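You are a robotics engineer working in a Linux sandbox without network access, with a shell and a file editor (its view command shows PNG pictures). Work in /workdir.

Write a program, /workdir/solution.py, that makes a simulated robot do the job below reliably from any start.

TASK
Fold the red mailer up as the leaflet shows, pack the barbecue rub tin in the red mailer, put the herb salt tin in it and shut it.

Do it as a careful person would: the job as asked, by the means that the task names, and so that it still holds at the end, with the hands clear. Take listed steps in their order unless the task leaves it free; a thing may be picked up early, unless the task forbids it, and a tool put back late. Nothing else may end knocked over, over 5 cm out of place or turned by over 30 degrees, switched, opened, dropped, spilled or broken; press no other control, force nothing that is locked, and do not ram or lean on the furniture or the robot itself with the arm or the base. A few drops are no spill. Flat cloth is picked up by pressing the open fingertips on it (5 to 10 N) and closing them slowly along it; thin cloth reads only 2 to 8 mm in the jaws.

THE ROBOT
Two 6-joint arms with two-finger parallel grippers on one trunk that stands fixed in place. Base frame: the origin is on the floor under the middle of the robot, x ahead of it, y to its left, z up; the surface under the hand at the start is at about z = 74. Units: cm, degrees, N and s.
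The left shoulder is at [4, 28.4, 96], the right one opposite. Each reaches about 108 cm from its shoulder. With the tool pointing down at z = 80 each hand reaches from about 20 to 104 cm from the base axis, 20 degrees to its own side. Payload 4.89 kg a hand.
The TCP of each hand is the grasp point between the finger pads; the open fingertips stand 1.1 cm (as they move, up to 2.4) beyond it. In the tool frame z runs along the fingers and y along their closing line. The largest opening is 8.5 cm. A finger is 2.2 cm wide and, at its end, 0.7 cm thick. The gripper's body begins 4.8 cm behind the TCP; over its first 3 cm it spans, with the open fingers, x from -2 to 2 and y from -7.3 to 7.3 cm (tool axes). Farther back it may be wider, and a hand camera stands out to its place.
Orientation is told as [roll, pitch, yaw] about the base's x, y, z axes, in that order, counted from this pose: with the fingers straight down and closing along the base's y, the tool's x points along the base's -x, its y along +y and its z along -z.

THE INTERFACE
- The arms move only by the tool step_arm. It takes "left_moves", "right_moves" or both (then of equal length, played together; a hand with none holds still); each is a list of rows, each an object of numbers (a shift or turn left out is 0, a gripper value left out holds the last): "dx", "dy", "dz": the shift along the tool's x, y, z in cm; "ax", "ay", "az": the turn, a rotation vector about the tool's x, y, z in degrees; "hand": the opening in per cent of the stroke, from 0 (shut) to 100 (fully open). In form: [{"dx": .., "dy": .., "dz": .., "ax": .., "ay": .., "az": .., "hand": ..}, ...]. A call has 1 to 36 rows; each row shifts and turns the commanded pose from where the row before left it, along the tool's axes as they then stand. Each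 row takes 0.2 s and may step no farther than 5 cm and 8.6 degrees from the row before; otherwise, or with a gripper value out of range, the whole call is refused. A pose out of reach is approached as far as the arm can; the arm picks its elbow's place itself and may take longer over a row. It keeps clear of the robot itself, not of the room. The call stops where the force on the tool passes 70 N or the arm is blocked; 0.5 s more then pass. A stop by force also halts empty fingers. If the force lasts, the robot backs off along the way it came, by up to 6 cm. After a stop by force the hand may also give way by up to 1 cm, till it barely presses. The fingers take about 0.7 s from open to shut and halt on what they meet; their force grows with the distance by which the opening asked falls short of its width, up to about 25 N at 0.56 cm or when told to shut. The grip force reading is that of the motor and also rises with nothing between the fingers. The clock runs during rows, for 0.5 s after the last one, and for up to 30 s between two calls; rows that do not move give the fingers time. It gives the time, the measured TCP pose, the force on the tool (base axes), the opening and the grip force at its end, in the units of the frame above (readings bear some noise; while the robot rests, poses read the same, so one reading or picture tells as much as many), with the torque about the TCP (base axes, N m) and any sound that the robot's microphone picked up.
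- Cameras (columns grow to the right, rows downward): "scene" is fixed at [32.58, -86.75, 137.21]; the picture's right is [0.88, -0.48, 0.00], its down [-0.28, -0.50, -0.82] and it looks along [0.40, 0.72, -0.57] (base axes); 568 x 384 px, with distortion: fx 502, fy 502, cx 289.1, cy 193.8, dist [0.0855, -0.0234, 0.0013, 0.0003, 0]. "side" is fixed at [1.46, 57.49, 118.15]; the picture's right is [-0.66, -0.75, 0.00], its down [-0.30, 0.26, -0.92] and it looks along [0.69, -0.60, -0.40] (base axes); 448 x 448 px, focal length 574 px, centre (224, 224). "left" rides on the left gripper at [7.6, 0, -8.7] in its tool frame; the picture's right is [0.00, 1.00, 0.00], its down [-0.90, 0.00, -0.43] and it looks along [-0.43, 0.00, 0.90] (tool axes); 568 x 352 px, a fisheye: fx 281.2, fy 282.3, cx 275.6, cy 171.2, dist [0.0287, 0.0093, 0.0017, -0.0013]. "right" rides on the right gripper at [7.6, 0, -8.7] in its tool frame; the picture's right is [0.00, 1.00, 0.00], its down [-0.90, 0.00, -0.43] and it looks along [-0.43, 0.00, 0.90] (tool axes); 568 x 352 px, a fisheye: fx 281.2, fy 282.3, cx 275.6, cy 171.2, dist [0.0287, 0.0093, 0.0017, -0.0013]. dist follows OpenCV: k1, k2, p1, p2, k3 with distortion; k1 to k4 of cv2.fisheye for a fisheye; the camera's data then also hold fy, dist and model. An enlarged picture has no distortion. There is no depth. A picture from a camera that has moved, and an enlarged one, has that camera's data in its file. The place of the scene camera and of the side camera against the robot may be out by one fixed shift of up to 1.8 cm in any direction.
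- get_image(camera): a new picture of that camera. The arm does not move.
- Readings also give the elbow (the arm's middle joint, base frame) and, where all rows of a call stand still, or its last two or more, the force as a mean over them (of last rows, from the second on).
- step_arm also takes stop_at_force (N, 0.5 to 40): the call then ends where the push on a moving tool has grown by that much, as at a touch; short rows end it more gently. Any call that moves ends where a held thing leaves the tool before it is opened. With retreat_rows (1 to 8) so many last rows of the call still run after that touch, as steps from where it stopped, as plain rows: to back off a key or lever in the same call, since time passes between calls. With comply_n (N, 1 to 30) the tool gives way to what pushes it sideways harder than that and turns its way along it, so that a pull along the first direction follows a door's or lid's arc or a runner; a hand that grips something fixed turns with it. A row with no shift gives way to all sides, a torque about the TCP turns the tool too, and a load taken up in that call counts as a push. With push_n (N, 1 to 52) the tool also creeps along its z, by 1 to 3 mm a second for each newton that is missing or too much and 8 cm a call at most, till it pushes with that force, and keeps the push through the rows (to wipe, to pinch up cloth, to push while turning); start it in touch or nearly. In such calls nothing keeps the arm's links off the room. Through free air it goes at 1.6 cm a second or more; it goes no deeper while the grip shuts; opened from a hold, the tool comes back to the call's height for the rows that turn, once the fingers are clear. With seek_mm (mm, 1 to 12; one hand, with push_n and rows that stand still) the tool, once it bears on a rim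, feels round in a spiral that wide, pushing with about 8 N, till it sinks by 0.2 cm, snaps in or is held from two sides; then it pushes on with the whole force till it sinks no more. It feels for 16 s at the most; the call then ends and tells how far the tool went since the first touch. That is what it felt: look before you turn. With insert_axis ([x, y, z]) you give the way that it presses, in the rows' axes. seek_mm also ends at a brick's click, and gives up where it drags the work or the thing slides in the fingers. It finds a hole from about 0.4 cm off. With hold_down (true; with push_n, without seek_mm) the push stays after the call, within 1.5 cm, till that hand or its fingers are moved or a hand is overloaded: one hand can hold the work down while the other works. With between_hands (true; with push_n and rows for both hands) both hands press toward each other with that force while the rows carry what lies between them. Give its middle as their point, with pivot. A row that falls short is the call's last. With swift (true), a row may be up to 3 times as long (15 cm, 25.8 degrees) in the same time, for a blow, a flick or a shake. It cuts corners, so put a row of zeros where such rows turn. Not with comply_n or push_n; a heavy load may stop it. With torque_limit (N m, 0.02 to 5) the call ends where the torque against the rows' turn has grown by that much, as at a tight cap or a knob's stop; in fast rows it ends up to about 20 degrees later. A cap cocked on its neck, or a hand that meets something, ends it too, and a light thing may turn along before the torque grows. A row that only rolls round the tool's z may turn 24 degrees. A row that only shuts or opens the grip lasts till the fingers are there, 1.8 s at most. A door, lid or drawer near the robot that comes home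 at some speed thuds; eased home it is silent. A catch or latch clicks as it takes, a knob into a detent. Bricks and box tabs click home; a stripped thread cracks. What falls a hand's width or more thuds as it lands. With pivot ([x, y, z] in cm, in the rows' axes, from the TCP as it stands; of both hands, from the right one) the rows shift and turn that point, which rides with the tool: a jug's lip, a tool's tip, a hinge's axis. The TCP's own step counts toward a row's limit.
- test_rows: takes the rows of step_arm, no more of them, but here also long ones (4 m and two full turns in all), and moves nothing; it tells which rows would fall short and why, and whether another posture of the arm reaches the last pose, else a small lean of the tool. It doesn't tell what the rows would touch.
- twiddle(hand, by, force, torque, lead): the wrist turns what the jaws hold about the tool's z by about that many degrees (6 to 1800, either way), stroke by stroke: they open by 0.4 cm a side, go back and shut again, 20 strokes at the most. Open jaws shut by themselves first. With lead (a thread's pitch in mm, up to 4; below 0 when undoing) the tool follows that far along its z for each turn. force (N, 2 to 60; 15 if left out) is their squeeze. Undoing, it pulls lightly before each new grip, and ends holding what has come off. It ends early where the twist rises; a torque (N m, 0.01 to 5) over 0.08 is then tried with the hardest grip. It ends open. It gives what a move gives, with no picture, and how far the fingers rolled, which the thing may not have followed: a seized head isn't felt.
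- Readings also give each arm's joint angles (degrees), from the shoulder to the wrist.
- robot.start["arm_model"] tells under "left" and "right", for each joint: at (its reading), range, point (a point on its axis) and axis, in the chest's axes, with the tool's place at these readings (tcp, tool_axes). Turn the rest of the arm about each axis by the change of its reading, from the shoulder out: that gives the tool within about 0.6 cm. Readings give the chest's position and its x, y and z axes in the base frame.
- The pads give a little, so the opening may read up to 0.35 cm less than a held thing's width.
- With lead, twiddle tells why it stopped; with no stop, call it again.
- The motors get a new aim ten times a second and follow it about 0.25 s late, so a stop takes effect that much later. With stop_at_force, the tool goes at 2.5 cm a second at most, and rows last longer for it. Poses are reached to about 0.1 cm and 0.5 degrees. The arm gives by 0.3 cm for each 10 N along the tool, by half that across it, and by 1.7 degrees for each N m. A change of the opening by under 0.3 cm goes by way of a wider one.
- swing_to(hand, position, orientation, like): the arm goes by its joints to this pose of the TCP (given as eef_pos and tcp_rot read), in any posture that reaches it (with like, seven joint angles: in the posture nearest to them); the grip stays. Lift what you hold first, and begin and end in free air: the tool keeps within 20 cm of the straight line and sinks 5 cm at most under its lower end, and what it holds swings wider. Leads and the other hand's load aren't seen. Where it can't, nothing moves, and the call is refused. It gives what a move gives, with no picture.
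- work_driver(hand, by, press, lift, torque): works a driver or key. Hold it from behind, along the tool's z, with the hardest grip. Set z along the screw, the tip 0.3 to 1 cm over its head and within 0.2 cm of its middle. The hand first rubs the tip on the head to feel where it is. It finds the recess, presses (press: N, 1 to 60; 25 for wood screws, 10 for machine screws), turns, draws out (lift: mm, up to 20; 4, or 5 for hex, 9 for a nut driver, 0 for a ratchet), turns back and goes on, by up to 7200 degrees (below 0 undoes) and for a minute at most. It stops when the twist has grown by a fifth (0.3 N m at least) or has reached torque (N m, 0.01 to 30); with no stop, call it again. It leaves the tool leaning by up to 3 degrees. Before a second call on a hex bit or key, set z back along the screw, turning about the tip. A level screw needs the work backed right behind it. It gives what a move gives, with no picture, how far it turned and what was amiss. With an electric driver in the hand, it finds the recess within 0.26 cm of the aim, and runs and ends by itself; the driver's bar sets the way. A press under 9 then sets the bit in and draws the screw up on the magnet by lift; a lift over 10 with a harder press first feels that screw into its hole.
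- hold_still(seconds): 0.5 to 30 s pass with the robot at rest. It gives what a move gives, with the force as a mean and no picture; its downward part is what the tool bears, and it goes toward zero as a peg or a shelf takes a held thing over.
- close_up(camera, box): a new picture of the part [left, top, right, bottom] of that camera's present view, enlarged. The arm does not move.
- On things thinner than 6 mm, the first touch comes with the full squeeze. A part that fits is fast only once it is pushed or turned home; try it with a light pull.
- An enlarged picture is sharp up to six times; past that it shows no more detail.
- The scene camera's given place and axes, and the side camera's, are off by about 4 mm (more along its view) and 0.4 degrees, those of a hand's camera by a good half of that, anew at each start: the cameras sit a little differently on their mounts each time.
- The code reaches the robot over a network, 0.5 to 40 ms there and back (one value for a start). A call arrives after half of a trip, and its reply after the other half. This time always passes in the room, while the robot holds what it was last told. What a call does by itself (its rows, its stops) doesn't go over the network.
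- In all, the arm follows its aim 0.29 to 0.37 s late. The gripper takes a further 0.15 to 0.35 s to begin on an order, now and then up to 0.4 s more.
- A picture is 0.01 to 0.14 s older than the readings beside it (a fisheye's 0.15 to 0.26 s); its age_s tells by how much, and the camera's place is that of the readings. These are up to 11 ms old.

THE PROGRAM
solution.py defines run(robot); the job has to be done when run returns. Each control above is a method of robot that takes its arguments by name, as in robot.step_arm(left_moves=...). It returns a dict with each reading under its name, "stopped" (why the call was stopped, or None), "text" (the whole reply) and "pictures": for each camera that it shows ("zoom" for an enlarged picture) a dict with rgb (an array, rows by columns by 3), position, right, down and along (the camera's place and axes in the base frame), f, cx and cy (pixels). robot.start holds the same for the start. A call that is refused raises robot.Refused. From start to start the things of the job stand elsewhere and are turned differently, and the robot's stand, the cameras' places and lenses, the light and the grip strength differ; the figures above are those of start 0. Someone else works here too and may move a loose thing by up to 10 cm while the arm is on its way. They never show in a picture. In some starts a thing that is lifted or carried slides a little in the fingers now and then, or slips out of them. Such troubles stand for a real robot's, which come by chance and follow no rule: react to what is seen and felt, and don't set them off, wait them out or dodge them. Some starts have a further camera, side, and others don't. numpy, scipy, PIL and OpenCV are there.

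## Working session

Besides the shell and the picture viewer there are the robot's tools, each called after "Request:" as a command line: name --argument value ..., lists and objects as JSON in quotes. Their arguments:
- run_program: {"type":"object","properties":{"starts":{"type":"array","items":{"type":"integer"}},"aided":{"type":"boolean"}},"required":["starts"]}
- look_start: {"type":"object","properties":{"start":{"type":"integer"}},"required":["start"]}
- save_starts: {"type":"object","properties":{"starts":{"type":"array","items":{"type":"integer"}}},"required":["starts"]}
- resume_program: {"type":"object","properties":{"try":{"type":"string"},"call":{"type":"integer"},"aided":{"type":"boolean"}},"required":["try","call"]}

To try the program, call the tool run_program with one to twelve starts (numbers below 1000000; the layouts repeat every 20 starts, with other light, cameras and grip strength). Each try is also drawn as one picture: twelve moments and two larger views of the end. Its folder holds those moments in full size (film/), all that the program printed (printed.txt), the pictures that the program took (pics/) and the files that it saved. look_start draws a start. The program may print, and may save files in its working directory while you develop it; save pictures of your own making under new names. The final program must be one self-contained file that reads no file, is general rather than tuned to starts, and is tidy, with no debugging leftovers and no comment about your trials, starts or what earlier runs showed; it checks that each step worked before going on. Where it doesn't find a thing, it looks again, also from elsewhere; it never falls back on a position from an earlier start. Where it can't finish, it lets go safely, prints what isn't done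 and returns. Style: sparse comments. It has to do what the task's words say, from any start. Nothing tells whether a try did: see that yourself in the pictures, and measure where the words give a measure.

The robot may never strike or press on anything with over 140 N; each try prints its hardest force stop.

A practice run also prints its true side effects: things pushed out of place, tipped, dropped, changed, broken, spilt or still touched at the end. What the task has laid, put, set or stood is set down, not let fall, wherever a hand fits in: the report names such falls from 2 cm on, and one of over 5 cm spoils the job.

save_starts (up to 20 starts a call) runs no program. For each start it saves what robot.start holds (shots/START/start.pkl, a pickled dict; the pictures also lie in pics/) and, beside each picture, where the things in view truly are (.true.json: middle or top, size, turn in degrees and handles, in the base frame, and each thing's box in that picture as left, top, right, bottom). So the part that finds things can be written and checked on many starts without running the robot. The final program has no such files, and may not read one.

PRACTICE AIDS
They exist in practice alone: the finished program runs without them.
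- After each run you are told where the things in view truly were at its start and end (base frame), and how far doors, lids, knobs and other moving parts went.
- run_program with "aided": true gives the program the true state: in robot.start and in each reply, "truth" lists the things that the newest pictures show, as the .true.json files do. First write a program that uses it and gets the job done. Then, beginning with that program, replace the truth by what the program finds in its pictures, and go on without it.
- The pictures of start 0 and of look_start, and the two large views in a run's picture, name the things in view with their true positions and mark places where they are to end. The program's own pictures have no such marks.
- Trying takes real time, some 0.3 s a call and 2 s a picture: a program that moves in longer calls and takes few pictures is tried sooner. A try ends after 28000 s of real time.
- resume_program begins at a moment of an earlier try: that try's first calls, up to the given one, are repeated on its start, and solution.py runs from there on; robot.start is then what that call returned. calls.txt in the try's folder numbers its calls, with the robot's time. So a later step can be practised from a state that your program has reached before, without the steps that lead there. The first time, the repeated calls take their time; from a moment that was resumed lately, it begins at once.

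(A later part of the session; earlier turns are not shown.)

```bash
cd /workdir; cat dev/m0.py dev/v.py
```

```text
import re
from functools import partial

import cv2
import numpy as np
from scipy.spatial.transform import Rotation

X, Y, Z = np.eye(3)
TABLE = 74.0
CARD = .28
TIN = (8.4, 5.4, 1.9)
TINS = {'barbecue rub tin': 'yellow', 'herb salt tin': 'green'}
HANDS = ('left', 'right')
SIDE = {'left': 1, 'right': -1}
OTHER = {'left': 'right', 'right': 'left'}
STROKE = 8.5
TIP = np.array([0, 0, 2.4])
CORNER = np.array([-1.1, 0, 2.4])


class Failed(Exception):
    pass


def vec(*a):
    return np.array(a, float)


def unit(v):
    return v / np.linalg.norm(v)


def sin(a):
    return np.sin(np.radians(a))


def cos(a):
    return np.cos(np.radians(a))


def wrap(a):
    return (a + 180) % 360 - 180


def rot(axis, deg):
    return Rotation.from_rotvec(unit(axis) * np.radians(deg)).as_matrix()


def tool(camera, toward=X, lean=0):
    """Fingers down with the camera on the given side, then the hand leant over toward a direction."""
    return rot(np.cross(Z, toward), lean) @ np.column_stack([camera, np.cross(camera, Z), -Z])


def at(point, R, gap=0, ref=TIP):
    """Waypoint that puts the tool's point ref on a point, with the fingers gap cm apart."""
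    return point - R @ ref, R, gap


def finger(gap, side):
    """The inner edge of one fingertip in the tool frame."""
    return vec(0, side * gap / 2, np.sqrt(5.715 ** 2 - (gap / 2 - .5) ** 2) - 3.29)


def touching(point, normal, R):
    """Waypoint that sets the shut fingertips on a card whose middle plane runs through the point."""
    return at(point + normal * (.14 + 1.1 * abs(R[:, 0] @ normal) + .7 * abs(R[:, 1] @ normal)), R)


class Place:
    def __init__(self, xy, yaw):
        self.c = vec(xy[0], xy[1], TABLE)
        self.yaw = yaw
        self.R = rot(Z, yaw)
        self.u, self.v = self.R[:, 0], self.R[:, 1]

    def __call__(self, u, v, z=0):
        return self.c + self.R @ vec(u, v, z)

    def local(self, p):
        return (p - self.c) @ self.R


class Arms:
    def __init__(self, robot):
        self.robot = robot
        self.now = robot.start
        self.aim = {h: self.pose(h) for h in HANDS}
        self.clicks = 0

    def note(self, reply):
        self.now = reply
        self.clicks += sum(line.count('click') for line in reply['text'].splitlines() if 'heard' in line)

    def pose(self, h):
        R = Rotation.from_euler('xyz', self.now[h + '_tcp_rot'], degrees=True).as_matrix()
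        return vec(*self.now[h + '_eef_pos']), R @ np.diag([-1., 1, -1])

    def point(self, h, ref=TIP):
        p, R = self.pose(h)
        return p + R @ ref

    def force(self, h):
        return vec(*self.now[h + '_wrist_force'])

    def gap(self, h):
        return self.now[h + '_grip_width']

    def rows(self, h, path, step):
        """Rows that follow the waypoints, each with the number of the waypoint it leads to."""
        rows = []
        p0, R0 = self.aim[h]
        for k, (p, R, gap) in enumerate(path):
            turn = Rotation.from_matrix(R0.T @ R).as_rotvec()
            n = int(max(1, np.ceil(np.linalg.norm(p - p0) / step), np.ceil(np.degrees(np.linalg.norm(turn)) / 8)))
            for _ in range(n):
                values = np.r_[R0.T @ (p - p0) / n, np.degrees(turn) / n]
                row = dict(zip(('dx', 'dy', 'dz', 'ax', 'ay', 'az'), values.tolist()))
                if gap is not None:
                    row['hand'] = float(np.clip(100 * gap / STROKE, 0, 100))
                rows.append((k, row))
                R0 = R0 @ Rotation.from_rotvec(turn / n).as_matrix()
            p0, R0 = p, R
        return rows

    def go(self, paths, step=4.5, rest=0, carrying=False, **options):
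        """Plays the hands' paths together. Returns False at an asked-for touch, fails at any other stop."""
        for _ in range(4):
            rows = {h: self.rows(h, path, step) for h, path in paths.items()}
            n = max(map(len, rows.values())) + rest
            for h, path in paths.items():
                rows[h] += [(len(path) - 1, {})] * (n - len(rows[h]))
            for i in range(0, n, 36):
                self.note(self.robot.step_arm(**{h + '_moves': [row for _, row in rows[h][i:i + 36]] for h in rows}, **options))
                short = {key.split()[0]: str(text) for key, text in self.now.items() if 'out of reach' in key}
                stop = self.now['stopped'] or ' '.join(short.values())
                if stop:
                    break
            for h, path in paths.items():
                self.settle(h, *path[-1][:2], bool(stop) or 'push_n' in options)
            off = max(np.linalg.norm(self.pose(h)[0] - paths[h][-1][0]) for h in paths)
            if not self.now['stopped'] and (off < 2 - bool(short) or 'push_n' in options):
                return True
            if 'as was asked' in stop:
                return False
            if not short and (carrying or 'left the tool' not in stop):
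                break
            # The move goes on after a flap has sprung off the fingers, and past a waypoint that is out of reach.
            row = re.search(r'row (\d+)', stop)
            i = min(n - 1, i + (int(row.group(1)) - 1 if row else 0))
            paths = {h: path[min(rows[h][i][0] + (h in short), len(path) - 1):] for h, path in paths.items()}
        raise Failed(stop or 'a hand fell short of its goal')

    def settle(self, h, goal, R_goal, yielded):
        """Estimates the commanded pose that the next rows will start from."""
        p, R = self.pose(h)
        F = self.force(h)
        if np.linalg.norm(F) > 2.5:
            p = p - .015 * (F + R[:, 2] * (F @ R[:, 2]))
        if yielded or np.linalg.norm(goal - p) > .5:
            self.aim[h] = p, R
        else:
            trust = min(.9, .25 + np.linalg.norm(goal - self.aim[h][0]) / 15)
            error = Rotation.from_matrix(R_goal.T @ R).as_rotvec()
            self.aim[h] = goal + trust * (p - goal), R_goal @ Rotation.from_rotvec(.3 * error).as_matrix()

    def push(self, h, direction, newtons, rows=4, **options):
        axis = (self.pose(h)[1].T @ direction).tolist()
        self.go({h: [self.here(h)]}, rest=rows - 1, push_n=newtons, insert_axis=axis, **options)

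    def wait(self, seconds):
        self.note(self.robot.hold_still(seconds=seconds))

    def here(self, h, shift=0, gap=None):
        p, R = self.aim[h]
        return p + shift, R, gap

    def via(self, h, goal, height):
        """Path up to a height above the table, across, and down to the goal, never winding the wrist past its end."""
        p, R = self.aim[h]
        level = max(min(p[2], TABLE + 26), goal[0][2], TABLE + height)
        top = lambda q: vec(q[0], q[1], level)
        path = [(vec(p[0], p[1], max(p[2], level)), R, None)]
        a, b = (np.degrees(np.arctan2(*self.camera_side(r)[1::-1])) % 360 for r in (R, goal[1]))
        if abs(a - b) > 120:
            path.append((top((p + goal[0]) / 2), tool(vec(cos((a + b) / 2), sin((a + b) / 2), 0)), None))
        return path + [(top(goal[0]), goal[1], goal[2]), goal]

    @staticmethod
    def camera_side(R):
        z = R[:, 2]
        return R[:, 0] - (z - Z) * R[2, 0] / (z[2] - 1)


def mirrored(half):
    return half + [(-u, v) for u, v in half[::-1]]


def net():
    """The blank's panels as name: (parent, hinge point, outward direction, outline), in cm as it lies flat."""
    panels = {
        'base': (None, None, None, mirrored([(10.33, -5.66), (10.33, 5.66)])),
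        'front': ('base', -5.66 * Y, -Y, mirrored([(0, -10.9), (.75, -11.2), (1.05, -11.95), (10, -11.95), (10, -5.66)])),
        'back': ('base', 5.66 * Y, Y, mirrored([(10, 5.66), (10, 11.94)])),
        'lid': ('back', 11.94 * Y, Y, mirrored([(9.19, 11.94), (9.19, 22.6), (8.62, 22.91)])),
        'tuck': ('lid', 22.91 * Y, Y, mirrored([(8.62, 22.91), (8.62, 26.5), (8.1, 27.9), (6.7, 28.5)]))}
    ear = [(10, 5.9), (14.7, 5.9), (15.1, 6.3), (15.1, 10.15), (12.7, 11.5), (10, 11.75)]
    wing = [(9.19, 12.1), (11, 12.8), (12, 13.5), (13, 14.6), (14, 15.9), (14.5, 17), (14.5, 20.3), (9.19, 22.1)]
    strip = lambda a, va, b, vb: [(a, -va), (b, -vb), (b, vb), (a, va)]
    for s in (-1, 1):
        for name, parent, outline in (
                ('front ear', 'front', [(u, -v) for u, v in ear]), ('back ear', 'back', ear), ('wing', 'lid', wing),
                ('outer', 'base', strip(10.33, 5.75, 16.63, 5.65)), ('top', ('outer', s), strip(16.63, 5.65, 17.31, 5.25)),
                ('inner', ('top', s), strip(17.31, 5.25, 23.5, 5))):
            panels[name, s] = parent, s * outline[0][0] * X, s * X, [(s * u, v) for u, v in outline]
    return panels


def faces(outline):
    """Both faces of a panel, with points close enough together for a fisheye."""
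    ring = [p for a, b in zip(outline, outline[1:] + outline[:1])
            for p in np.linspace(a, b, int(np.hypot(*np.subtract(a, b)) / 3) + 1, endpoint=False)]
    return np.array([[(u, v, z) for u, v in ring] for z in (-CARD / 2, CARD / 2)])


PANELS = net()
FACES = {name: faces(panel[3]) for name, panel in PANELS.items()}


class Mailer(Place):
    def __init__(self, xy, yaw, angle=None):
        super().__init__(xy, yaw)
        self.angle = dict.fromkeys(PANELS, 0.) if angle is None else dict(angle)

    def changed(self, free, by):
        other = Mailer(self.c[:2] + by[:2], self.yaw + by[2], self.angle)
        for name, turn in zip(free, by[3:]):
            other.angle[name] += turn
        return other

    def frames(self):
        frames = {'base': (self.R, self(0, 0, CARD / 2))}
        for name, (parent, hinge, out, _) in PANELS.items():
            if parent:
                R, t = frames[parent]
                bent = R @ cv2.Rodrigues(vec(out[1], -out[0], 0) * np.radians(self.angle[name]))[0]
                frames[name] = bent, t + (R - bent) @ hinge
        return frames

    def on(self, name, u, v):
        R, t = self.frames()[name]
        return t + R @ vec(u, v, 0)

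    def polygons(self):
        return [face for name, (R, t) in self.frames().items() for face in FACES[name] @ R.T + t]

    def slope(self, e):
        return cos(e) * self.v + sin(e) * Z

    def on_lid(self, u, e, r, t=0, q=0):
        """A point r along the lid at elevation e (180 is shut), and q farther along the tuck bent by t."""
        return self(u, 5.66, 6.42) + r * self.slope(e) + q * self.slope(e + t)

    @property
    def elevation(self):
        return self.angle['back'] + self.angle['lid']


class View:
    """A hand camera's picture, sorted by colour."""

    def __init__(self, picture):
        self.picture = picture
        rgb = np.asarray(picture['rgb']).astype(np.float32)
        high, low = rgb.max(2), rgb.min(2)
        greyish = low > .7 * high
        white = np.median(rgb[greyish & (high >= np.percentile(high[greyish], 70))], axis=0) if greyish.any() else vec(200, 200, 200)
        r, g, b = np.moveaxis(cv2.GaussianBlur(rgb, (0, 0), .7) / white, 2, 0).astype(np.float32) + .02
        redness = (r - g - np.maximum(g - b, 0)) / r
        self.red = np.clip((redness - np.clip(.55 - r / 2, .2, .35)) / .15, 0, 1) * (r > .12)
        pale = (g > .42) & (np.minimum(r, b) > .72 * g) & (self.red < .5)
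        _, labels, stats, _ = cv2.connectedComponentsWithStats(pale.astype(np.uint8))
        self.pale = (1 - self.red) * pale * (stats[labels, cv2.CC_STAT_AREA] > 2000)
        self.yellow = (g - b > .32 * r) & (r > g) & (g > .5 * r) & (r > .2)
        self.green = (g > 1.2 * r) & (g > 1.1 * b) & (g > .13)
        self.evidence = self.red - self.pale

    def project(self, points):
        p = self.picture
        x, y, z = np.moveaxis((points - p['position']) @ np.column_stack([p['right'], p['down'], p['along']]), -1, 0)
        r = np.hypot(x, y) + 1e-9
        theta = np.minimum(np.arctan2(r, z), 1.5)
        scale = theta * np.polyval([*p['dist'][::-1], 1], theta ** 2) / r
        return np.stack([p['f'] * x * scale + p['cx'], p['fy'] * y * scale + p['cy']], -1)

    def sample(self, image, points):
        at = self.project(points).astype(np.float32)
        return cv2.remap(image.astype(np.float32), at[..., 0], at[..., 1], cv2.INTER_LINEAR)

    def silhouette(self, polygons):
        mask = np.zeros(self.red.shape, np.uint8)
        pixels = np.round(16 * self.project(np.concatenate(polygons))).astype(np.int32)
        for ring in np.split(pixels, np.cumsum([len(p) for p in polygons[:-1]])):
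            cv2.fillPoly(mask, [ring], 1, shift=4)
        return mask

    def score(self, polygons):
        return float(np.vdot(self.silhouette(polygons).astype(np.float32), self.evidence))


def mount_error(view, p, R, gap):
    """How far the camera sits from its given place (tool axes), from where it sees the open fingertips."""
    y, t = gap / 2, np.linspace(0, 1, 8)[:, None]
    edges = ((vec(.7, y, .87), vec(-.9, y, .87), 1.5 * Z), (vec(-1.18, y, .4), vec(-1.18, y, -1.2), -X),
             (vec(1, y + .15, .87), vec(1, y + .6, .87), 1.5 * Z), (vec(1, y + .7, .7), vec(1, y + .7, 0), Y))
    sides = [np.concatenate([(a + t * (b - a) + k * out) * (1, s, 1) for a, b, out in edges for s in (-1, 1)]) for k in (.07, -.07)]
    light = np.log(cv2.GaussianBlur(np.asarray(view.picture['rgb']).max(2).astype(np.float32), (0, 0), .7) + 60)
    best = np.zeros(3)
    for cell, n in ((.08, 11), (.015, 7)):
        shifts = best + cell * np.mgrid[-n:n + 1, -n:n + 1, -n:n + 1].reshape(3, -1).T
        outside, inside = (view.sample(light, p + (side - shifts[:, None]) @ R.T) for side in sides)
        best = shifts[np.argmax((outside - inside).mean(1))]
    return best


def fit(views, box, free=(), reach=1., finest=.06):
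    """Pattern search for the place and the free angles whose silhouette best covers the red."""
    scale = np.r_[1, 1, 3, [10] * len(free)]

    def score(x):
        polygons = box.changed(free, x * scale).polygons()
        return sum(view.score(polygons) for view in views) - 4 * x[3:] @ x[3:]

    def explore(x, best):
        for move in np.eye(len(x)) * reach:
            for trial in (x + move, x - move):
                value = score(trial)
                if value > best:
                    x, best = trial, value
                    break
        return x, best

    x = np.zeros(len(scale))
    best = score(x)
    while reach >= finest:
        ahead, value = explore(x, best)
        if value <= best:
            reach /= 2
        while value > best:
            leap, x, best = 2 * ahead - x, ahead, value
            ahead, value = explore(leap, score(leap))
    return box.changed(free, x * scale), best


def misfit(views, box):
    """The share of the silhouette that shows bare table, or whose surroundings show red."""
    polygons, wrong, right = box.polygons(), 0, 1
    for view in views:
        mask = view.silhouette(polygons)
        core, rim, halo = cv2.erode(mask, np.ones((5, 5))), cv2.dilate(mask, np.ones((5, 5))), cv2.dilate(mask, np.ones((41, 41)))
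        wrong += (view.pale * core).sum() + (view.red * (halo - rim)).sum()
        right += (view.red * mask).sum()
    return (wrong + 100) / right


def grid(x, y, z, cell):
    xs, ys = np.meshgrid(np.arange(*x, cell), np.arange(*y, cell), indexing='ij')
    return np.stack([xs, ys, np.full_like(xs, TABLE + z, float)], -1)


def blobs(mask):
    """The connected parts of a mask, largest first."""
    n, labels, stats, _ = cv2.connectedComponentsWithStats(mask.astype(np.uint8))
    return [labels == k + 1 for k in np.argsort(-stats[1:, cv2.CC_STAT_AREA])[:6]]


def find_blank(views):
    points = grid((20, 110), (-60, 60), 0, 1.)
    red = sum(view.sample(view.evidence, points) for view in views) > .5
    found = blobs(cv2.morphologyEx(red.astype(np.uint8), cv2.MORPH_OPEN, np.ones((5, 5))))
    if not found:
        return None
    middle = points[found[0]].mean(0)
    guesses = [Mailer(middle - 6.5 * rot(Z, yaw) @ Y, yaw) for yaw in range(0, 360, 30)]
    box = max((fit(views, guess, reach=4, finest=2) for guess in guesses), key=lambda result: result[1])[0]
    return fit(views, box, reach=2)[0]


def find_table(views):
    """The table's near edge and its two ends."""
    points = grid((15, 90), (-90, 90), 0, .5)
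    seen = sum(view.sample(np.ones_like(view.red), points) for view in views)
    top = sum(view.sample(view.red + view.pale, points) for view in views)

    def rise(top, seen):
        share = top / (seen + 1e-6)
        step = np.convolve(share, np.r_[np.ones(6), -np.ones(6)], 'valid')
        return 6 + np.argmax(step * (np.minimum(seen[:-11], seen[11:]) > 5))
    near = rise(top[:, 110:250].sum(1), seen[:, 110:250].sum(1))
    top, seen = top[near + 4:near + 40].sum(0), seen[near + 4:near + 40].sum(0)
    right, left = rise(top[:120], seen[:120]), -1 - rise(top[:-121:-1], seen[:-121:-1])
    return points[near, 0, 0], points[0, right, 1], points[0, left, 1]


def find_tin(views, colour, floor=0.):
    """The tin's place, with u along its length, from the view that shows it most like a whole lid."""
    points, found = grid((20, 105), (-70, 70), floor + TIN[2], .2), []
    for view in views:
        mask = view.sample(getattr(view, colour), points) > .5
        for blob in blobs(cv2.morphologyEx(mask.astype(np.uint8), cv2.MORPH_CLOSE, np.ones((5, 5)))):
            centre, size, yaw = cv2.minAreaRect(points[blob][:, :2].astype(np.float32))
            error = abs(max(size) - TIN[0]) + abs(min(size) - TIN[1])
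            if error < 3.5 and blob.sum() * .04 > .55 * size[0] * size[1]:
                found.append((error + np.linalg.norm(view.picture['position'][:2] - centre) / 40, Place(centre, yaw + 90 * (size[0] < size[1]))))
    return min(found, key=lambda f: f[0])[1] if found else None
```

```bash
cd /workdir; cat dev/j.py
```

```text
class Job:
    def __init__(self, robot):
        self.robot, self.arms = robot, Arms(robot)
        self.mount = {h: np.zeros(3) for h in HANDS}
        self.box = self.table = None
        self.tins, self.latched = {}, set()

    # Looking

    def view(self, h):
        picture = dict(self.robot.get_image(camera=h)['pictures'][h])
        picture['position'] = picture['position'] + self.arms.pose(h)[1] @ self.mount[h]
        return View(picture)

    def views_from(self, poses):
        self.arms.go({h: self.arms.via(h, pose, 26) for h, pose in poses.items()}, rest=2)
        return [self.view(h) for h in poses]

    def overview(self, x, y, lean):
        return self.views_from({h: at(vec(x, y * SIDE[h], TABLE + 30), tool(-X, X, lean), STROKE) for h in HANDS})

    def survey(self):
        views = self.overview(60, 24, 25)
        for h, view in zip(HANDS, views):
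            self.mount[h] = mount_error(view, *self.arms.pose(h), self.arms.gap(h))
        views = [self.view(h) for h in HANDS] + self.overview(62, 24, -10)
        self.table = find_table(views)
        self.box = find_blank(views) or find_blank(self.overview(55, 16, 5))
        if not self.box:
            raise Failed('the mailer is not in sight')
        for name in TINS:
            self.find(name, views)

    def find(self, name, views=()):
        tin = find_tin(views, TINS[name])
        for place in ((58, 38, 10), (68, 38, -10), (58, 16, 10), (68, 16, -10)):
            tin = tin or find_tin(self.overview(*place), TINS[name])
        if not tin:
            raise Failed(f'the {name} is not in sight')
        self.tins[name] = tin

    def watch(self, h, lean=25, distance=27):
        R = tool(-X, SIDE[h] * Y, lean)
        middle = self.box(0, 3 if self.box.angle['back'] > 30 else 8, 3)
        return at(middle + 5 * SIDE[h] * Y - distance * R[:, 2], R)

    def aside(self, h):
        return self.arms.via(h, self.watch(h, 42, 34), 26)

    def look(self, before, parts):
        """Measures the mailer anew, starting both from what a step should have left and from what was before it."""
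        free = list(dict.fromkeys(['front', 'back', 'lid', 'tuck', *parts]))
        for lean, reach in ((25, 1), (38, 4), (15, 4)):
            views = self.views_from({h: self.watch(h, lean) for h in HANDS})
            box, score = fit(views, self.box, free, reach)
            if misfit(views, box) > .02:
                between = Mailer((before.c + box.c) / 2, before.yaw + wrap(box.yaw - before.yaw) / 2,
                                 {name: (before.angle[name] + self.box.angle[name]) / 2 for name in PANELS})
                for guess in (before, between):
                    other, value = fit(views, fit(views, guess, (), 4, 1)[0], free, 2)
                    if value > 1.005 * score:
                        box, score = other, value
            self.box = box
            if misfit(views, box) < .06:
                return
        raise Failed('the mailer does not look as it should')

    def has_moved(self, h):
        view = self.view(h)
        box, score = fit([view], self.box, (), 2, .12)
        moved = np.linalg.norm(box.c - self.box.c) > 1 and score - view.score(self.box.polygons()) > .05 * view.red.sum()
        if moved:
            self.box = box
        return moved

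    def approach(self, h, paths):
        """Moves to just short of the mailer, and makes sure with one hand's camera that it's still in its place."""
        self.arms.go(paths, rest=2)
        if self.has_moved(h):
            raise Failed('the mailer was moved')

    # Small motions

    def hold(self, h, point, R, others, height, newtons):
        arms = self.arms
        self.approach(h, {h: arms.via(h, at(point + 5 * Z, R), height), **others})
        arms.go({h: [at(point + 1.2 * Z, R)]})
        arms.go({h: [at(point + .3 * Z, R)]}, step=.5, stop_at_force=5)
        arms.push(h, -Z, newtons, hold_down=True)

    def pinch(self, h):
        self.arms.go({h: [self.arms.here(h, gap=0)]}, rest=3)
        self.still_pinched(h)

    def still_pinched(self, h):
        if not .1 < self.arms.gap(h) < .75:
            raise Failed('no card between the fingers')

    def withdraw(self, h, length, gap=None):
        arms = self.arms
        if gap:
            arms.go({h: [arms.here(h, gap=gap)]}, rest=2)
        arms.go({h: [arms.here(h, -length * arms.aim[h][1][:, 2])]})

    def back_off(self):
        for h in HANDS:
            try:
                if self.arms.point(h)[2] < TABLE + 24:
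                    self.withdraw(h, 9, self.arms.gap(h) + 1.5)
            except (Failed, self.robot.Refused):
                pass

    # Placing the mailer

    def flat_place(self):
        yaw = 0 if self.box.u[0] > 0 else 180
        return Place((self.table[0] + 13.5, -6 * cos(yaw)), yaw)

    def facing_place(self):
        return Place((np.clip(58, self.table[0] + 10.5, self.table[0] + 21), 0), -90)

    def lies_at(self, goal, turn, x, y):
        shift = abs(goal.c - self.box.c)
        return abs(wrap(goal.yaw - self.box.yaw)) < turn and shift[0] < x and shift[1] < y

    def drag(self):
        """Slides the flat blank under two fingertips, which go farther than it does as they slip."""
        arms, box, goal = self.arms, self.box, self.flat_place()
        turn, shift = np.clip(2.1 * wrap(goal.yaw - box.yaw), -80, 80), 1.7 * (goal.c - box.c)
        shift *= 16 / max(16, np.linalg.norm(shift))
        start = box(0, 8.5 * (box.v @ rot(Z, -turn / 2) @ Y) ** 2)
        end = box.c + shift + rot(Z, turn) @ (start - box.c)
        end[0] = max(end[0], self.table[0] + 3 + 12 * abs(sin(turn / 2)))

        def press(h, t, z):
            out = SIDE[h] * rot(Z, (t - .5) * turn) @ Y
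            return at(start + t * (end - start) + 12 * out + z * Z, tool(out, out, 15), 0, CORNER * (-1, 1, 1))
        self.approach('left', {h: arms.via(h, press(h, 0, 7), 9) for h in HANDS})
        arms.go({h: [press(h, 0, 1.3)] for h in HANDS})
        arms.go({h: [press(h, 0, -.1)] for h in HANDS}, step=.5)
        n = int(max(abs(turn) / 5, np.linalg.norm(end - start) / 1.5)) + 2
        arms.go({h: [press(h, t, -.1) for t in np.linspace(0, 1, n + 1)[1:]] for h in HANDS})
        self.box = box.changed((), np.r_[shift[:2], turn] * .45)

    def turn_box(self):
        arms, box, goal = self.arms, self.box, self.facing_place()
        h = 'right' if box.v[1] > 0 else 'left'
        grip = lambda place, z, gap: at(place(0, -5.8, z), tool(SIDE[h] * place.u), gap)
        self.approach(h, {h: arms.via(h, grip(box, 9, 4), 12), OTHER[h]: self.aside(OTHER[h])})
        arms.go({h: [grip(box, 3.2, 4)]})
        self.pinch(h)
        turn = wrap(goal.yaw - box.yaw)
        arms.go({h: [grip(Place(box.c + t * (goal.c - box.c), box.yaw + t * turn), 3.2, 0) for t in np.linspace(0, 1, 16)[1:]]})
        self.box = Mailer(goal.c, goal.yaw, box.angle)
        self.withdraw(h, 7, 3)

    def lay_out(self):
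        self.achieve('lay the blank out', self.drag, lambda: self.lies_at(self.flat_place(), 13, 2.5, 4), tries=8)

    def face(self):
        self.achieve('turn the mailer to the robot', self.turn_box, lambda: self.lies_at(self.facing_place(), 12, 4, 5))

    # Front and back wall

    def pry(self, h, name, u, v, radius):
        """Raises a flat panel by the friction of the fingers' side on its edge."""
        arms, out = self.arms, np.sign(v) * self.box.v
        R = tool(out)
        for _ in range(7):
            start = self.box.angle[name]
            if start > 16:
                return
            edge = self.box.on(name, u, v)
            edge[2] = TABLE
            arms.go({h: [at(edge + 1.2 * out + 2.5 * Z, R, 0, CORNER), at(edge + .7 * out + .5 * Z, R, 0, CORNER)]})
            arms.go({h: [at(edge + .6 * out + .02 * Z, R, 0, CORNER)]}, step=.3)
            arms.push(h, -out, 11)
            p, start = arms.aim[h][0], start if start > 5 else 0
            arc = lambda a: radius * (sin(a) * Z + cos(a) * out)
            arms.go({h: [(p + arc(a) - arc(start), R, 0) for a in np.linspace(start, 50, 8)[1:]]}, stop_at_force=30)
            arms.go({h: [arms.here(h, 3.5 * out), at(edge + 2 * out + 12 * Z, R, 0, CORNER)]}, rest=2)
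            self.box = fit([self.view(h)], self.box, [name])[0]
        raise Failed(f'the {name} does not come off the table')

    @staticmethod
    def on_wall(hinge, out, angle, lean):
        return touching(hinge + 4.4 * (cos(angle) * out + sin(angle) * Z), sin(angle) * out - cos(angle) * Z, tool(out, out, lean))

    def front_wall(self):
        if self.box.angle['front'] < 30:
            self.lay_out()
        arms, box = self.arms, self.box
        h = 'right' if box.v[1] > 0 else 'left'
        out = -box.v
        ready = arms.via(h, at(box(3, -14, 8), tool(out), 0, CORNER), 12)
        self.hold(OTHER[h], box(3, 2.5), tool(-out, -out, 30), {h: ready}, 12, 25)
        self.pry(h, 'front', 3, -11.95, 6.3)
        hinge, R = self.box(3, -5.66, .14), tool(out, out, 40)
        arms.go({h: [at(hinge + d * out + z * Z, R, 0, CORNER) for d, z in ((8, 5), (7.2, 1.3))]})
        arms.go({h: [at(hinge + 5 * out + 1.3 * Z, R, 0, CORNER)] +
                    [self.on_wall(hinge, out, a, np.clip(150 - a, 20, 40)) for a in np.linspace(30, 156, 16)]})
        arms.wait(8)
        arms.go({h: [self.on_wall(hinge, out, a, 20) for a in (120, 100, 80, 60)]})
        self.box.angle.update({'front': 88, ('front ear', -1): -25, ('front ear', 1): -25})

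    def lift_lid(self, h):
        """Pulls the lid up by its tuck, so that there is room for a finger behind the back wall."""
        arms, box = self.arms, self.box
        out, far = box.v, np.sign(box.u[0])
        near = -far * box.u
        low = np.sign(tool(near)[:, 1] @ out)
        crease = box.local(box.on('lid', 0, 22.91))
        start = np.degrees(np.arctan2(crease[2], crease[1] - 5.66))

        def grip(a, r, gap):
            point = box(-4 * far, 5.66, .14) + 17.2 * box.slope(a) + r * box.slope(40 + .45 * a)
            return at(point, tool(near, out, 50 - .45 * a), gap)
        if start < 6:
            start, R = 0, tool(near, out, 50)
            path = [at(box(-4 * far, v, z), R, 3.5, finger(3.5, low)) for v, z in ((31, 6), (29.2, .75), (26.8, .75), (25.6, 1.6))]
        else:
            path = arms.via(h, grip(start, 8, 7), 20)
        arms.go({h: path + [grip(start, 2.6, None)]})
        self.pinch(h)
        arms.go({h: [grip(a, 2.6, 0) for a in np.linspace(start, 105, 15)[1:]]})
        arms.wait(3)
        arms.go({h: [grip(a, 2.6, 0) for a in np.linspace(105, 58, 6)[1:]]})
        box.angle.update(back=49, lid=3, tuck=3)
        self.withdraw(h, 5.5, 3)
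        arms.go({h: [at(box(far, 27, 18), tool(near, out, 30))]})

    def back_wall(self):
        arms, box = self.arms, self.box
        h = 'left' if box.v[1] > 0 else 'right'
        g, out, far = OTHER[h], box.v, np.sign(box.u[0])
        ready = {h: arms.via(h, at(box(far, 31, 8 if box.elevation < 15 else 18), tool(out), 0, CORNER), 26)}
        if box.on('tuck', 0, 28.5)[2] < TABLE + 1.7:
            self.hold(g, box(far, 14), tool(-out, -out, 30), ready, 12, 25)
            self.pry(h, 'tuck', far, 28.55, 5.6)
            box, ready = self.box, {}
        self.hold(g, box(far, -2), tool(-out, -out, 18), ready, 5, 30)
        if box.angle['back'] < 30:
            self.lift_lid(h)
        hinge, R = box(far, 5.66, .14), tool(out, out, 44)
        arms.go({h: [at(box(far, 27, 8), R)]})
        arms.go({h: [at(box(far, 22, 2.2), R), at(box(far, 11, 2.2), R), self.on_wall(hinge, out, 50, 44)]}, step=2.5)
        arms.go({h: [self.on_wall(hinge, out, a, np.clip(160 - a, 32, 44)) for a in np.linspace(50, 151, 13)[1:]]})
        arms.wait(8)
        box.angle.update(back=78, lid=-24, tuck=2)
        arms.go({h: [self.on_wall(hinge, out, a, 44) for a in (120, 100, 80, 60)] +
                    [at(box(far, 24, 4), R), at(box(-8 * far, 28, 14), tool(-far * box.u, out, 30))]})
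        self.withdraw(g, 12)

    # Ears and side walls

    def ear(self, h, part):
        arms, box = self.arms, self.box
        end = 1 if part == 'back' else -1
        name, out, wall = (part + ' ear', -SIDE[h]), -SIDE[h] * box.u, end * box.v
        start, tilt = box.angle[name], rot(np.cross(Z, wall), 2)
        sag = (.1 + 3.5 * cos(box.angle[part])) * wall

        def grip(a, gap, shift=0):
            along = cos(a) * out - sin(a) * wall
            point = box(0, 5.66 * end, .14) + 10 * out + tilt @ (4 * along + 3 * Z)
            return at(point + shift, tilt @ tool(end * along, along, 22), gap)
        axis = grip(start, 0)[1][:, 2]
        arms.go({h: arms.via(h, grip(start, 4, sag - 5 * axis), 10) + [grip(start, 4, sag), grip(start, 3.4)]})
        self.pinch(h)
        box.angle[name] = 45
        arms.go({h: [grip(a, 0) for a in np.linspace(start, 152, int((152 - start) / 7.5) + 2)[1:]]})
        self.still_pinched(h)
        arms.wait(7)
        arms.go({h: [grip(a, 0) for a in np.linspace(152, 92, 9)[1:]]})
        box.angle[name] = 90
        self.withdraw(h, 6, 2)

    def ears(self, h):
        self.face()
        box, s = self.box, -SIDE[h]
        out = s * box.u
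        ready = self.arms.via(h, at(box(17 * s, 3, 10), tool(out, out, 22)), 12)
        self.hold(OTHER[h], box(-14 * s, 0), tool(-out, -out, 25), {h: ready}, 12, 15)
        for part in ('back', 'front'):
            if box.angle[part + ' ear', s] < 70:
                self.ear(h, part)

    def clamp(self, g, others, by_ear=False):
        """Takes the mailer by its front wall, or by a back ear so as to hold the back wall just short of upright.

        Returns the waypoint for a tilt of the mailer toward that hand and a further fold of the held wall."""
        arms, box = self.arms, self.box
        own = -SIDE[g] * box.u
        if by_ear:
            point, R = box(0, 3.3, 3.2) + 10 * own, tool(-box.v, -box.v, 8)
            end, upright = 1, np.clip(86.5 - box.angle['back'], 0, 24)
        else:
            point, R = box(0, -5.7, 3) + 3.5 * own, tool(own, own, 25)
            end, upright = -1, -1.5

        def held(tilt=0, fold=0):
            hinge, pivot = box(0, 5.66 * end, .14), box.c + 10.33 * own
            F, T = rot(end * box.u, upright + fold), rot(np.cross(Z, own), tilt)
            return at(pivot + T @ (hinge + F @ (point - hinge) - pivot), T @ F @ R)
        self.approach(g, {g: arms.via(g, at(point - 6 * R[:, 2], R, 3.5), 12), **others})
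        arms.go({g: [at(point, R, 3.5)]})
        self.pinch(g)
        arms.go({g: [held()]})
        return held

    def side_wall(self, h):
        self.face()
        arms, box = self.arms, self.box
        s, g = -SIDE[h], OTHER[h]
        out = s * box.u
        low = np.sign(tool(-box.v)[:, 1] @ out)
        sweep = lambda u, z, lean, gap: at(box(u * s, 2.7, z), tool(-box.v, out, lean), gap, finger(gap, low))
        astride = lambda u, z, lean, gap: at(box(u * s, 2.7, z), tool(-box.v, -box.v, lean), gap)
        held = self.clamp(g, {h: arms.via(h, sweep(26, 3, 45, 0), 12)}, by_ear=-s not in self.latched)
        if box.angle['top', s] + box.angle['inner', s] < 60:
            arms.go({g: [held(3), held(6)], h: [sweep(26, .75, 45, 0)]})
            arms.go({h: [sweep(21.5, .75, 45, 0), sweep(21, 2.5, 45, 0)]}, step=2)
            arms.go({g: [held(3), held()]})
            arms.go({h: [sweep(u, z, 45, 0) for u, z in ((18.5, 6), (15, 8.3), (11, 9), (8.3, 8.8))]}, step=2)
            arms.go({h: [sweep(12.5, 5.5, 50, 5.5)]}, rest=2)
        else:
            arms.go({h: [sweep(24, 2, 50, 8.5)]}, rest=3)
            arms.go({h: [sweep(u, z, 50, 8.5) for u, z in ((21, 1.2), (14, 1.3), (11.6, 3.2), (10.6, 4.3))]}, step=2)
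        box.angle.update({('outer', s): 50, ('top', s): 45, ('inner', s): 55})
        arms.go({h: [sweep(10.6, 4.3, lean, 5.5) for lean in (50, 41, 33, 25, 16, 8, 0)]}, step=1)
        arms.go({h: [astride(8.8, 3.8, 0, 5.5), astride(9, 3.6, 0, 3.5)]}, rest=2)
        arms.go({h: [astride(9.1, 2.8, 18, 3.5), astride(9.2, 1.9, 37, 3.5)]}, step=1)
        arms.clicks = 0
        for z, fold in ((1.9, 0), (1.9, -3), (1.6, 3), (2.2, -5), (1.9, 0)):
            arms.go({g: [held(0, fold)], h: [astride(10, z, 37, 2.5), astride(10, z, 37, 0)]}, rest=4)
            arms.go({h: [astride(10, z, 37, .75)]}, rest=3)
            arms.go({h: [astride(10, .7, 37, .75)]}, step=.2, stop_at_force=30)
            if arms.clicks > 1:
                break
        if arms.clicks:
            self.latched.add(s)
            box.angle.update({(part, s): 90 for part in ('outer', 'top', 'inner')}, back=87, front=88)
        arms.go({h: [arms.here(h, gap=3)]}, rest=2)
        arms.go({h: [at(box(10 * s, 2, 11), tool(-box.v, -box.v, 30), 3)]})
        self.withdraw(g, 10, 3)

    # Tins

    def pick(self, name):
        arms = self.arms
        h = 'left' if self.tins[name].c[1] > self.box.c[1] else 'right'

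        def over(z):
            tin = self.tins[name]
            return at(tin(0, 0, z), tool(-tin.u if tin.u[0] > 0 else tin.u), 8.3)
        paths = {h: arms.via(h, over(10), 26), OTHER[h]: self.aside(OTHER[h])}
        for _ in range(6):
            arms.go(paths, rest=2)
            expected = self.tins[name]
            self.find(name, [self.view(h)])
            height = arms.point(h)[2] - TABLE
            if height > 12 or np.linalg.norm(self.tins[name].c - expected.c) > 2:
                paths = {h: arms.via(h, over(10), 10 if height < 12 else 26)}
            elif height > 6:
                paths = {h: [over(3.5)]}
            else:
                break
        else:
            raise Failed(f'the {name} does not stay in its place')
        arms.go({h: [over(2.5)]})
        if not arms.go({h: [over(.1)]}, step=.5, stop_at_force=12):
            raise Failed(f'the fingers came down on the {name}')
        arms.go({h: [arms.here(h, gap=0)]}, rest=3)
        self.still_held(h)
        return h

    def still_held(self, h):
        if abs(self.arms.gap(h) - TIN[1]) > .5:
            raise Failed('no tin between the fingers')

    def set_down(self, h):
        arms = self.arms
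        arms.go({h: [arms.here(h, (TABLE + .05 - arms.point(h)[2]) * Z)]}, step=.4, stop_at_force=4, carrying=True)
        arms.go({h: [arms.here(h, gap=6.4)]}, rest=2)

    def carry(self, h, path):
        try:
            self.arms.go({h: path}, step=3, rest=1, carrying=True)
            self.still_held(h)
        except Failed:
            if self.arms.gap(h) > 1.5:
                self.set_down(h)
            raise

    def see_tin(self, h, name):
        arms = self.arms
        arms.go({h: [arms.here(h, (TABLE + 14 - arms.point(h)[2]) * Z)]}, rest=2)
        self.find(name, [self.view(h)])

    def spot(self, name):
        """A place for a tin that is clear of the folding."""
        edge, right, left = self.table
        tin = self.tins[name]
        y = min(44, left - 4.5) if tin.c[1] > self.box.c[1] else max(-44, right + 4.5)
        others = [other.c for key, other in self.tins.items() if key != name]
        places = [vec(x, y, TABLE) for x in (np.clip(tin.c[0], edge + 10, edge + 28), edge + 10, edge + 28)]
        return next((p for p in places if np.linalg.norm(p - others[0]) > 13), places[0])

    def is_parked(self, name):
        return abs(self.tins[name].c[1]) > abs(self.spot(name)[1]) - 1.5

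    def park(self, name):
        h = self.pick(name)
        self.carry(h, [self.arms.here(h, 1.5 * Z), at(self.spot(name) + 1.6 * Z, tool(-X))])
        self.set_down(h)
        self.see_tin(h, name)

    def is_packed(self, name):
        u, v, _ = abs(self.box.local(self.tins[name].c))
        return u < 7.6 and v < 3.6

    def pack(self, name):
        self.face()
        arms, h = self.arms, self.pick(name)
        own = -SIDE[h]
        place = lambda u, z, gap=0: at(self.box(u, .3, z), tool(-self.box.v), gap)
        lane = max(28, abs(self.box.local(arms.point(h))[0]))
        self.carry(h, [arms.here(h, 1.5 * Z), place(lane * own, 1.6), place(24 * own, 1.6)])
        self.has_moved(OTHER[h])
        first = [tin for key, tin in self.tins.items() if key != name and self.is_packed(key)]
        s = -np.sign(self.box.local(first[0].c)[0]) if first else own
        self.carry(h, [place(20 * own, 1.6), place(18 * own, 8.5), place(2.4 * s, 8.5), place(2.4 * s, 2.8)])
        self.set_down(h)
        if not first:
            # The hand is too wide to set a tin by the wall, so the first one is slid there.
            arms.go({h: [place(2.4 * s, 4, 6.4), place(0, 4)]}, rest=2)
            arms.go({h: [place(-1.9 * s, 4), place(-1.9 * s, 2.6)]})
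            if arms.go({h: [place(-1.9 * s, .8), place(1.5 * s, .8)]}, step=.5, stop_at_force=10):
                arms.go({h: [place(.5 * s, .8)]})
        self.see_tin(h, name)

    # Lid

    def wing(self, h):
        self.face()
        arms, box = self.arms, self.box
        name, out = ('wing', -SIDE[h]), -SIDE[h] * box.u
        start, elevation = box.angle[name], box.elevation

        def grip(a, gap, e, back=0):
            tilt = rot(np.cross(Z, box.v), 90 - e)
            along = cos(a) * out - sin(a) * box.v
            R = tilt @ tool(along, along, 22)
            return at(box.on_lid(0, e, 6.7) + 9.19 * out + 3.6 * tilt @ along - back * R[:, 2], R, gap)
        self.clamp(OTHER[h], {h: arms.via(h, grip(start, 5, elevation, 6), 22)})
        arms.go({h: [grip(start, 5, elevation)]})
        self.pinch(h)
        box.angle[name] = 45
        angles = np.linspace(start, 155, int((155 - start) / 7.5) + 2)[1:]
        arms.go({h: [grip(a, 0, np.interp(a - start, (0, 60), (elevation, 80))) for a in angles]})
        self.still_pinched(h)
        arms.wait(8)
        arms.go({h: [grip(a, 0, 80) for a in np.linspace(155, 94, 9)[1:]]})
        box.angle[name] = 88
        self.withdraw(h, 8, 3)
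        self.withdraw(OTHER[h], 10, 3)

    def tuck(self):
        self.face()
        arms, box, h = self.arms, self.box, 'right'
        e, t = box.elevation, box.angle['tuck']

        def grip(e, t, gap, back=0):
            R = tool(box.u, box.v, min(12, 90 - e - t))
            return at(box.on_lid(0, e, 10.97, t, 3) - back * R[:, 2], R, gap)
        self.approach('left', {'left': self.aside('left'), h: arms.via(h, grip(e, t, 6, 5), 26)})
        arms.go({h: [grip(e, t, 6)]})
        self.pinch(h)
        arms.go({h: [grip(e + k * (70 - e), t + k * (108 - t), 0) for k in np.linspace(0, 1, 16)[1:]]})
        self.still_pinched(h)
        arms.wait(4)
        arms.go({h: [grip(70 + 45 * k, 108 - 48 * k, 0) for k in np.linspace(0, 1, 8)[1:]] + [grip(e, 60, 0) for e in (109, 103, 97)]})
        box.angle.update(lid=4, tuck=58)
        self.withdraw(h, 6, 3)

    def shut(self):
        """One hand straddles the lid's front crease and steers the tuck in, the other backs the mailer up."""
        self.face()
        arms, box, h, g = self.arms, self.box, 'right', 'left'
        e, t = box.elevation, box.angle['tuck']
        back = np.sign(tool(box.u)[:, 1] @ box.v)
        top = lambda e: box.on_lid(0, e, 8.2) + .14 * box.slope(e - 90)
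        press = lambda e, lean: at(top(e), tool(box.u, box.v, lean), 5, finger(5, back))

        def straddle(e, t, off=0):
            front = box.on_lid(0, e, 10.97, t, 2.8) + (.14 + off) * box.slope(e + t - 90)
            gap = np.linalg.norm(front - top(e))
            return at(front, tool(box.u, box.v, min(25, 180 - e - t / 2)), gap, finger(gap, -back))
        self.approach(g, {g: self.aside(g), h: arms.via(h, straddle(e, t, 3), 26)})
        if e < 155:
            arms.go({h: [straddle(e + k * (135 - e), t + k * (85 - t)) for k in np.linspace(0, 1, 9)]})
            R = rot(box.u, -15) @ tool(-box.u, -box.u, 25)
            arms.go({g: arms.via(g, at(box(0, 8.5, 3), R), 16) + [at(box(0, 6.5, 3), R)]})
            way = (138, 96), (141, 106), (143, 115), (148, 115), (153, 114), (157, 111), (160, 108)
            arms.go({h: [straddle(*p) for p in way]}, step=.7)
        arms.go({h: [press(161, -25), press(163, -12)]}, step=.7, rest=2)
        arms.go({h: [press(e, -5) for e in (170, 175, 181)]}, step=.7, stop_at_force=20)
        arms.wait(8)
        box.angle.update(lid=90, tuck=89)
        arms.go({h: [arms.here(h, 12 * Z)], g: [arms.here(g, 12 * Z + 2 * box.v)]})
        arms.wait(3)

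    # The whole job

    def achieve(self, what, action, done, parts=(), tin=None, tries=4):
        """Repeats a step until a fresh look shows it done."""
        trouble = ''
        for _ in range(tries):
            if done():
                return
            before = self.box.changed((), np.zeros(3))
            try:
                action()
            except (Failed, self.robot.Refused) as error:
                trouble = f' ({error})'
                self.back_off()
                if tin:
                    self.find(tin)
            self.look(before, parts)
        if not done():
            raise Failed(f'could not {what}{trouble}')

    def steps(self):
        bent = lambda least, *names: lambda: all(self.box.angle[name] > least for name in names)
        for name in TINS:
            yield f'move the {name} aside', partial(self.park, name), partial(self.is_parked, name), (), name
        yield 'raise the front wall', self.front_wall, bent(79, 'front'), [('front ear', -1), ('front ear', 1)]
        yield 'raise the back wall', self.back_wall, bent(67, 'back')
        for h in ('right', 'left'):
            ears = [(name, -SIDE[h]) for name in ('front ear', 'back ear')]
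            yield f'fold the {h} ears in', partial(self.ears, h), bent(70, *ears), ears
        for h in HANDS:
            s = -SIDE[h]
            parts = [(name, s) for name in ('outer', 'top', 'inner')]
            yield f'lock the {h} side wall', partial(self.side_wall, h), lambda: s in self.latched and bent(78, parts[0])(), parts
        for name in TINS:
            yield f'pack the {name}', partial(self.pack, name), partial(self.is_packed, name), (), name
        for h in HANDS:
            wing = 'wing', -SIDE[h]
            yield f'fold the {h} wing', partial(self.wing, h), bent(72, wing), [wing]
        yield 'fold the tuck', self.tuck, bent(35, 'tuck')
        yield 'shut the lid', self.shut, lambda: self.box.elevation > 174

    def work(self):
        steps, what = self.steps(), 'find the things'
        try:
            self.survey()
            for what, *step in steps:
                self.achieve(what, *step)
        except (Failed, self.robot.Refused) as error:
            self.back_off()
            print(f'Stopped: {error}. Not done: ' + ', '.join([what] + [step[0] for step in steps]) + '.')
        else:
            print('Both tins are packed and the mailer is shut.')
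```

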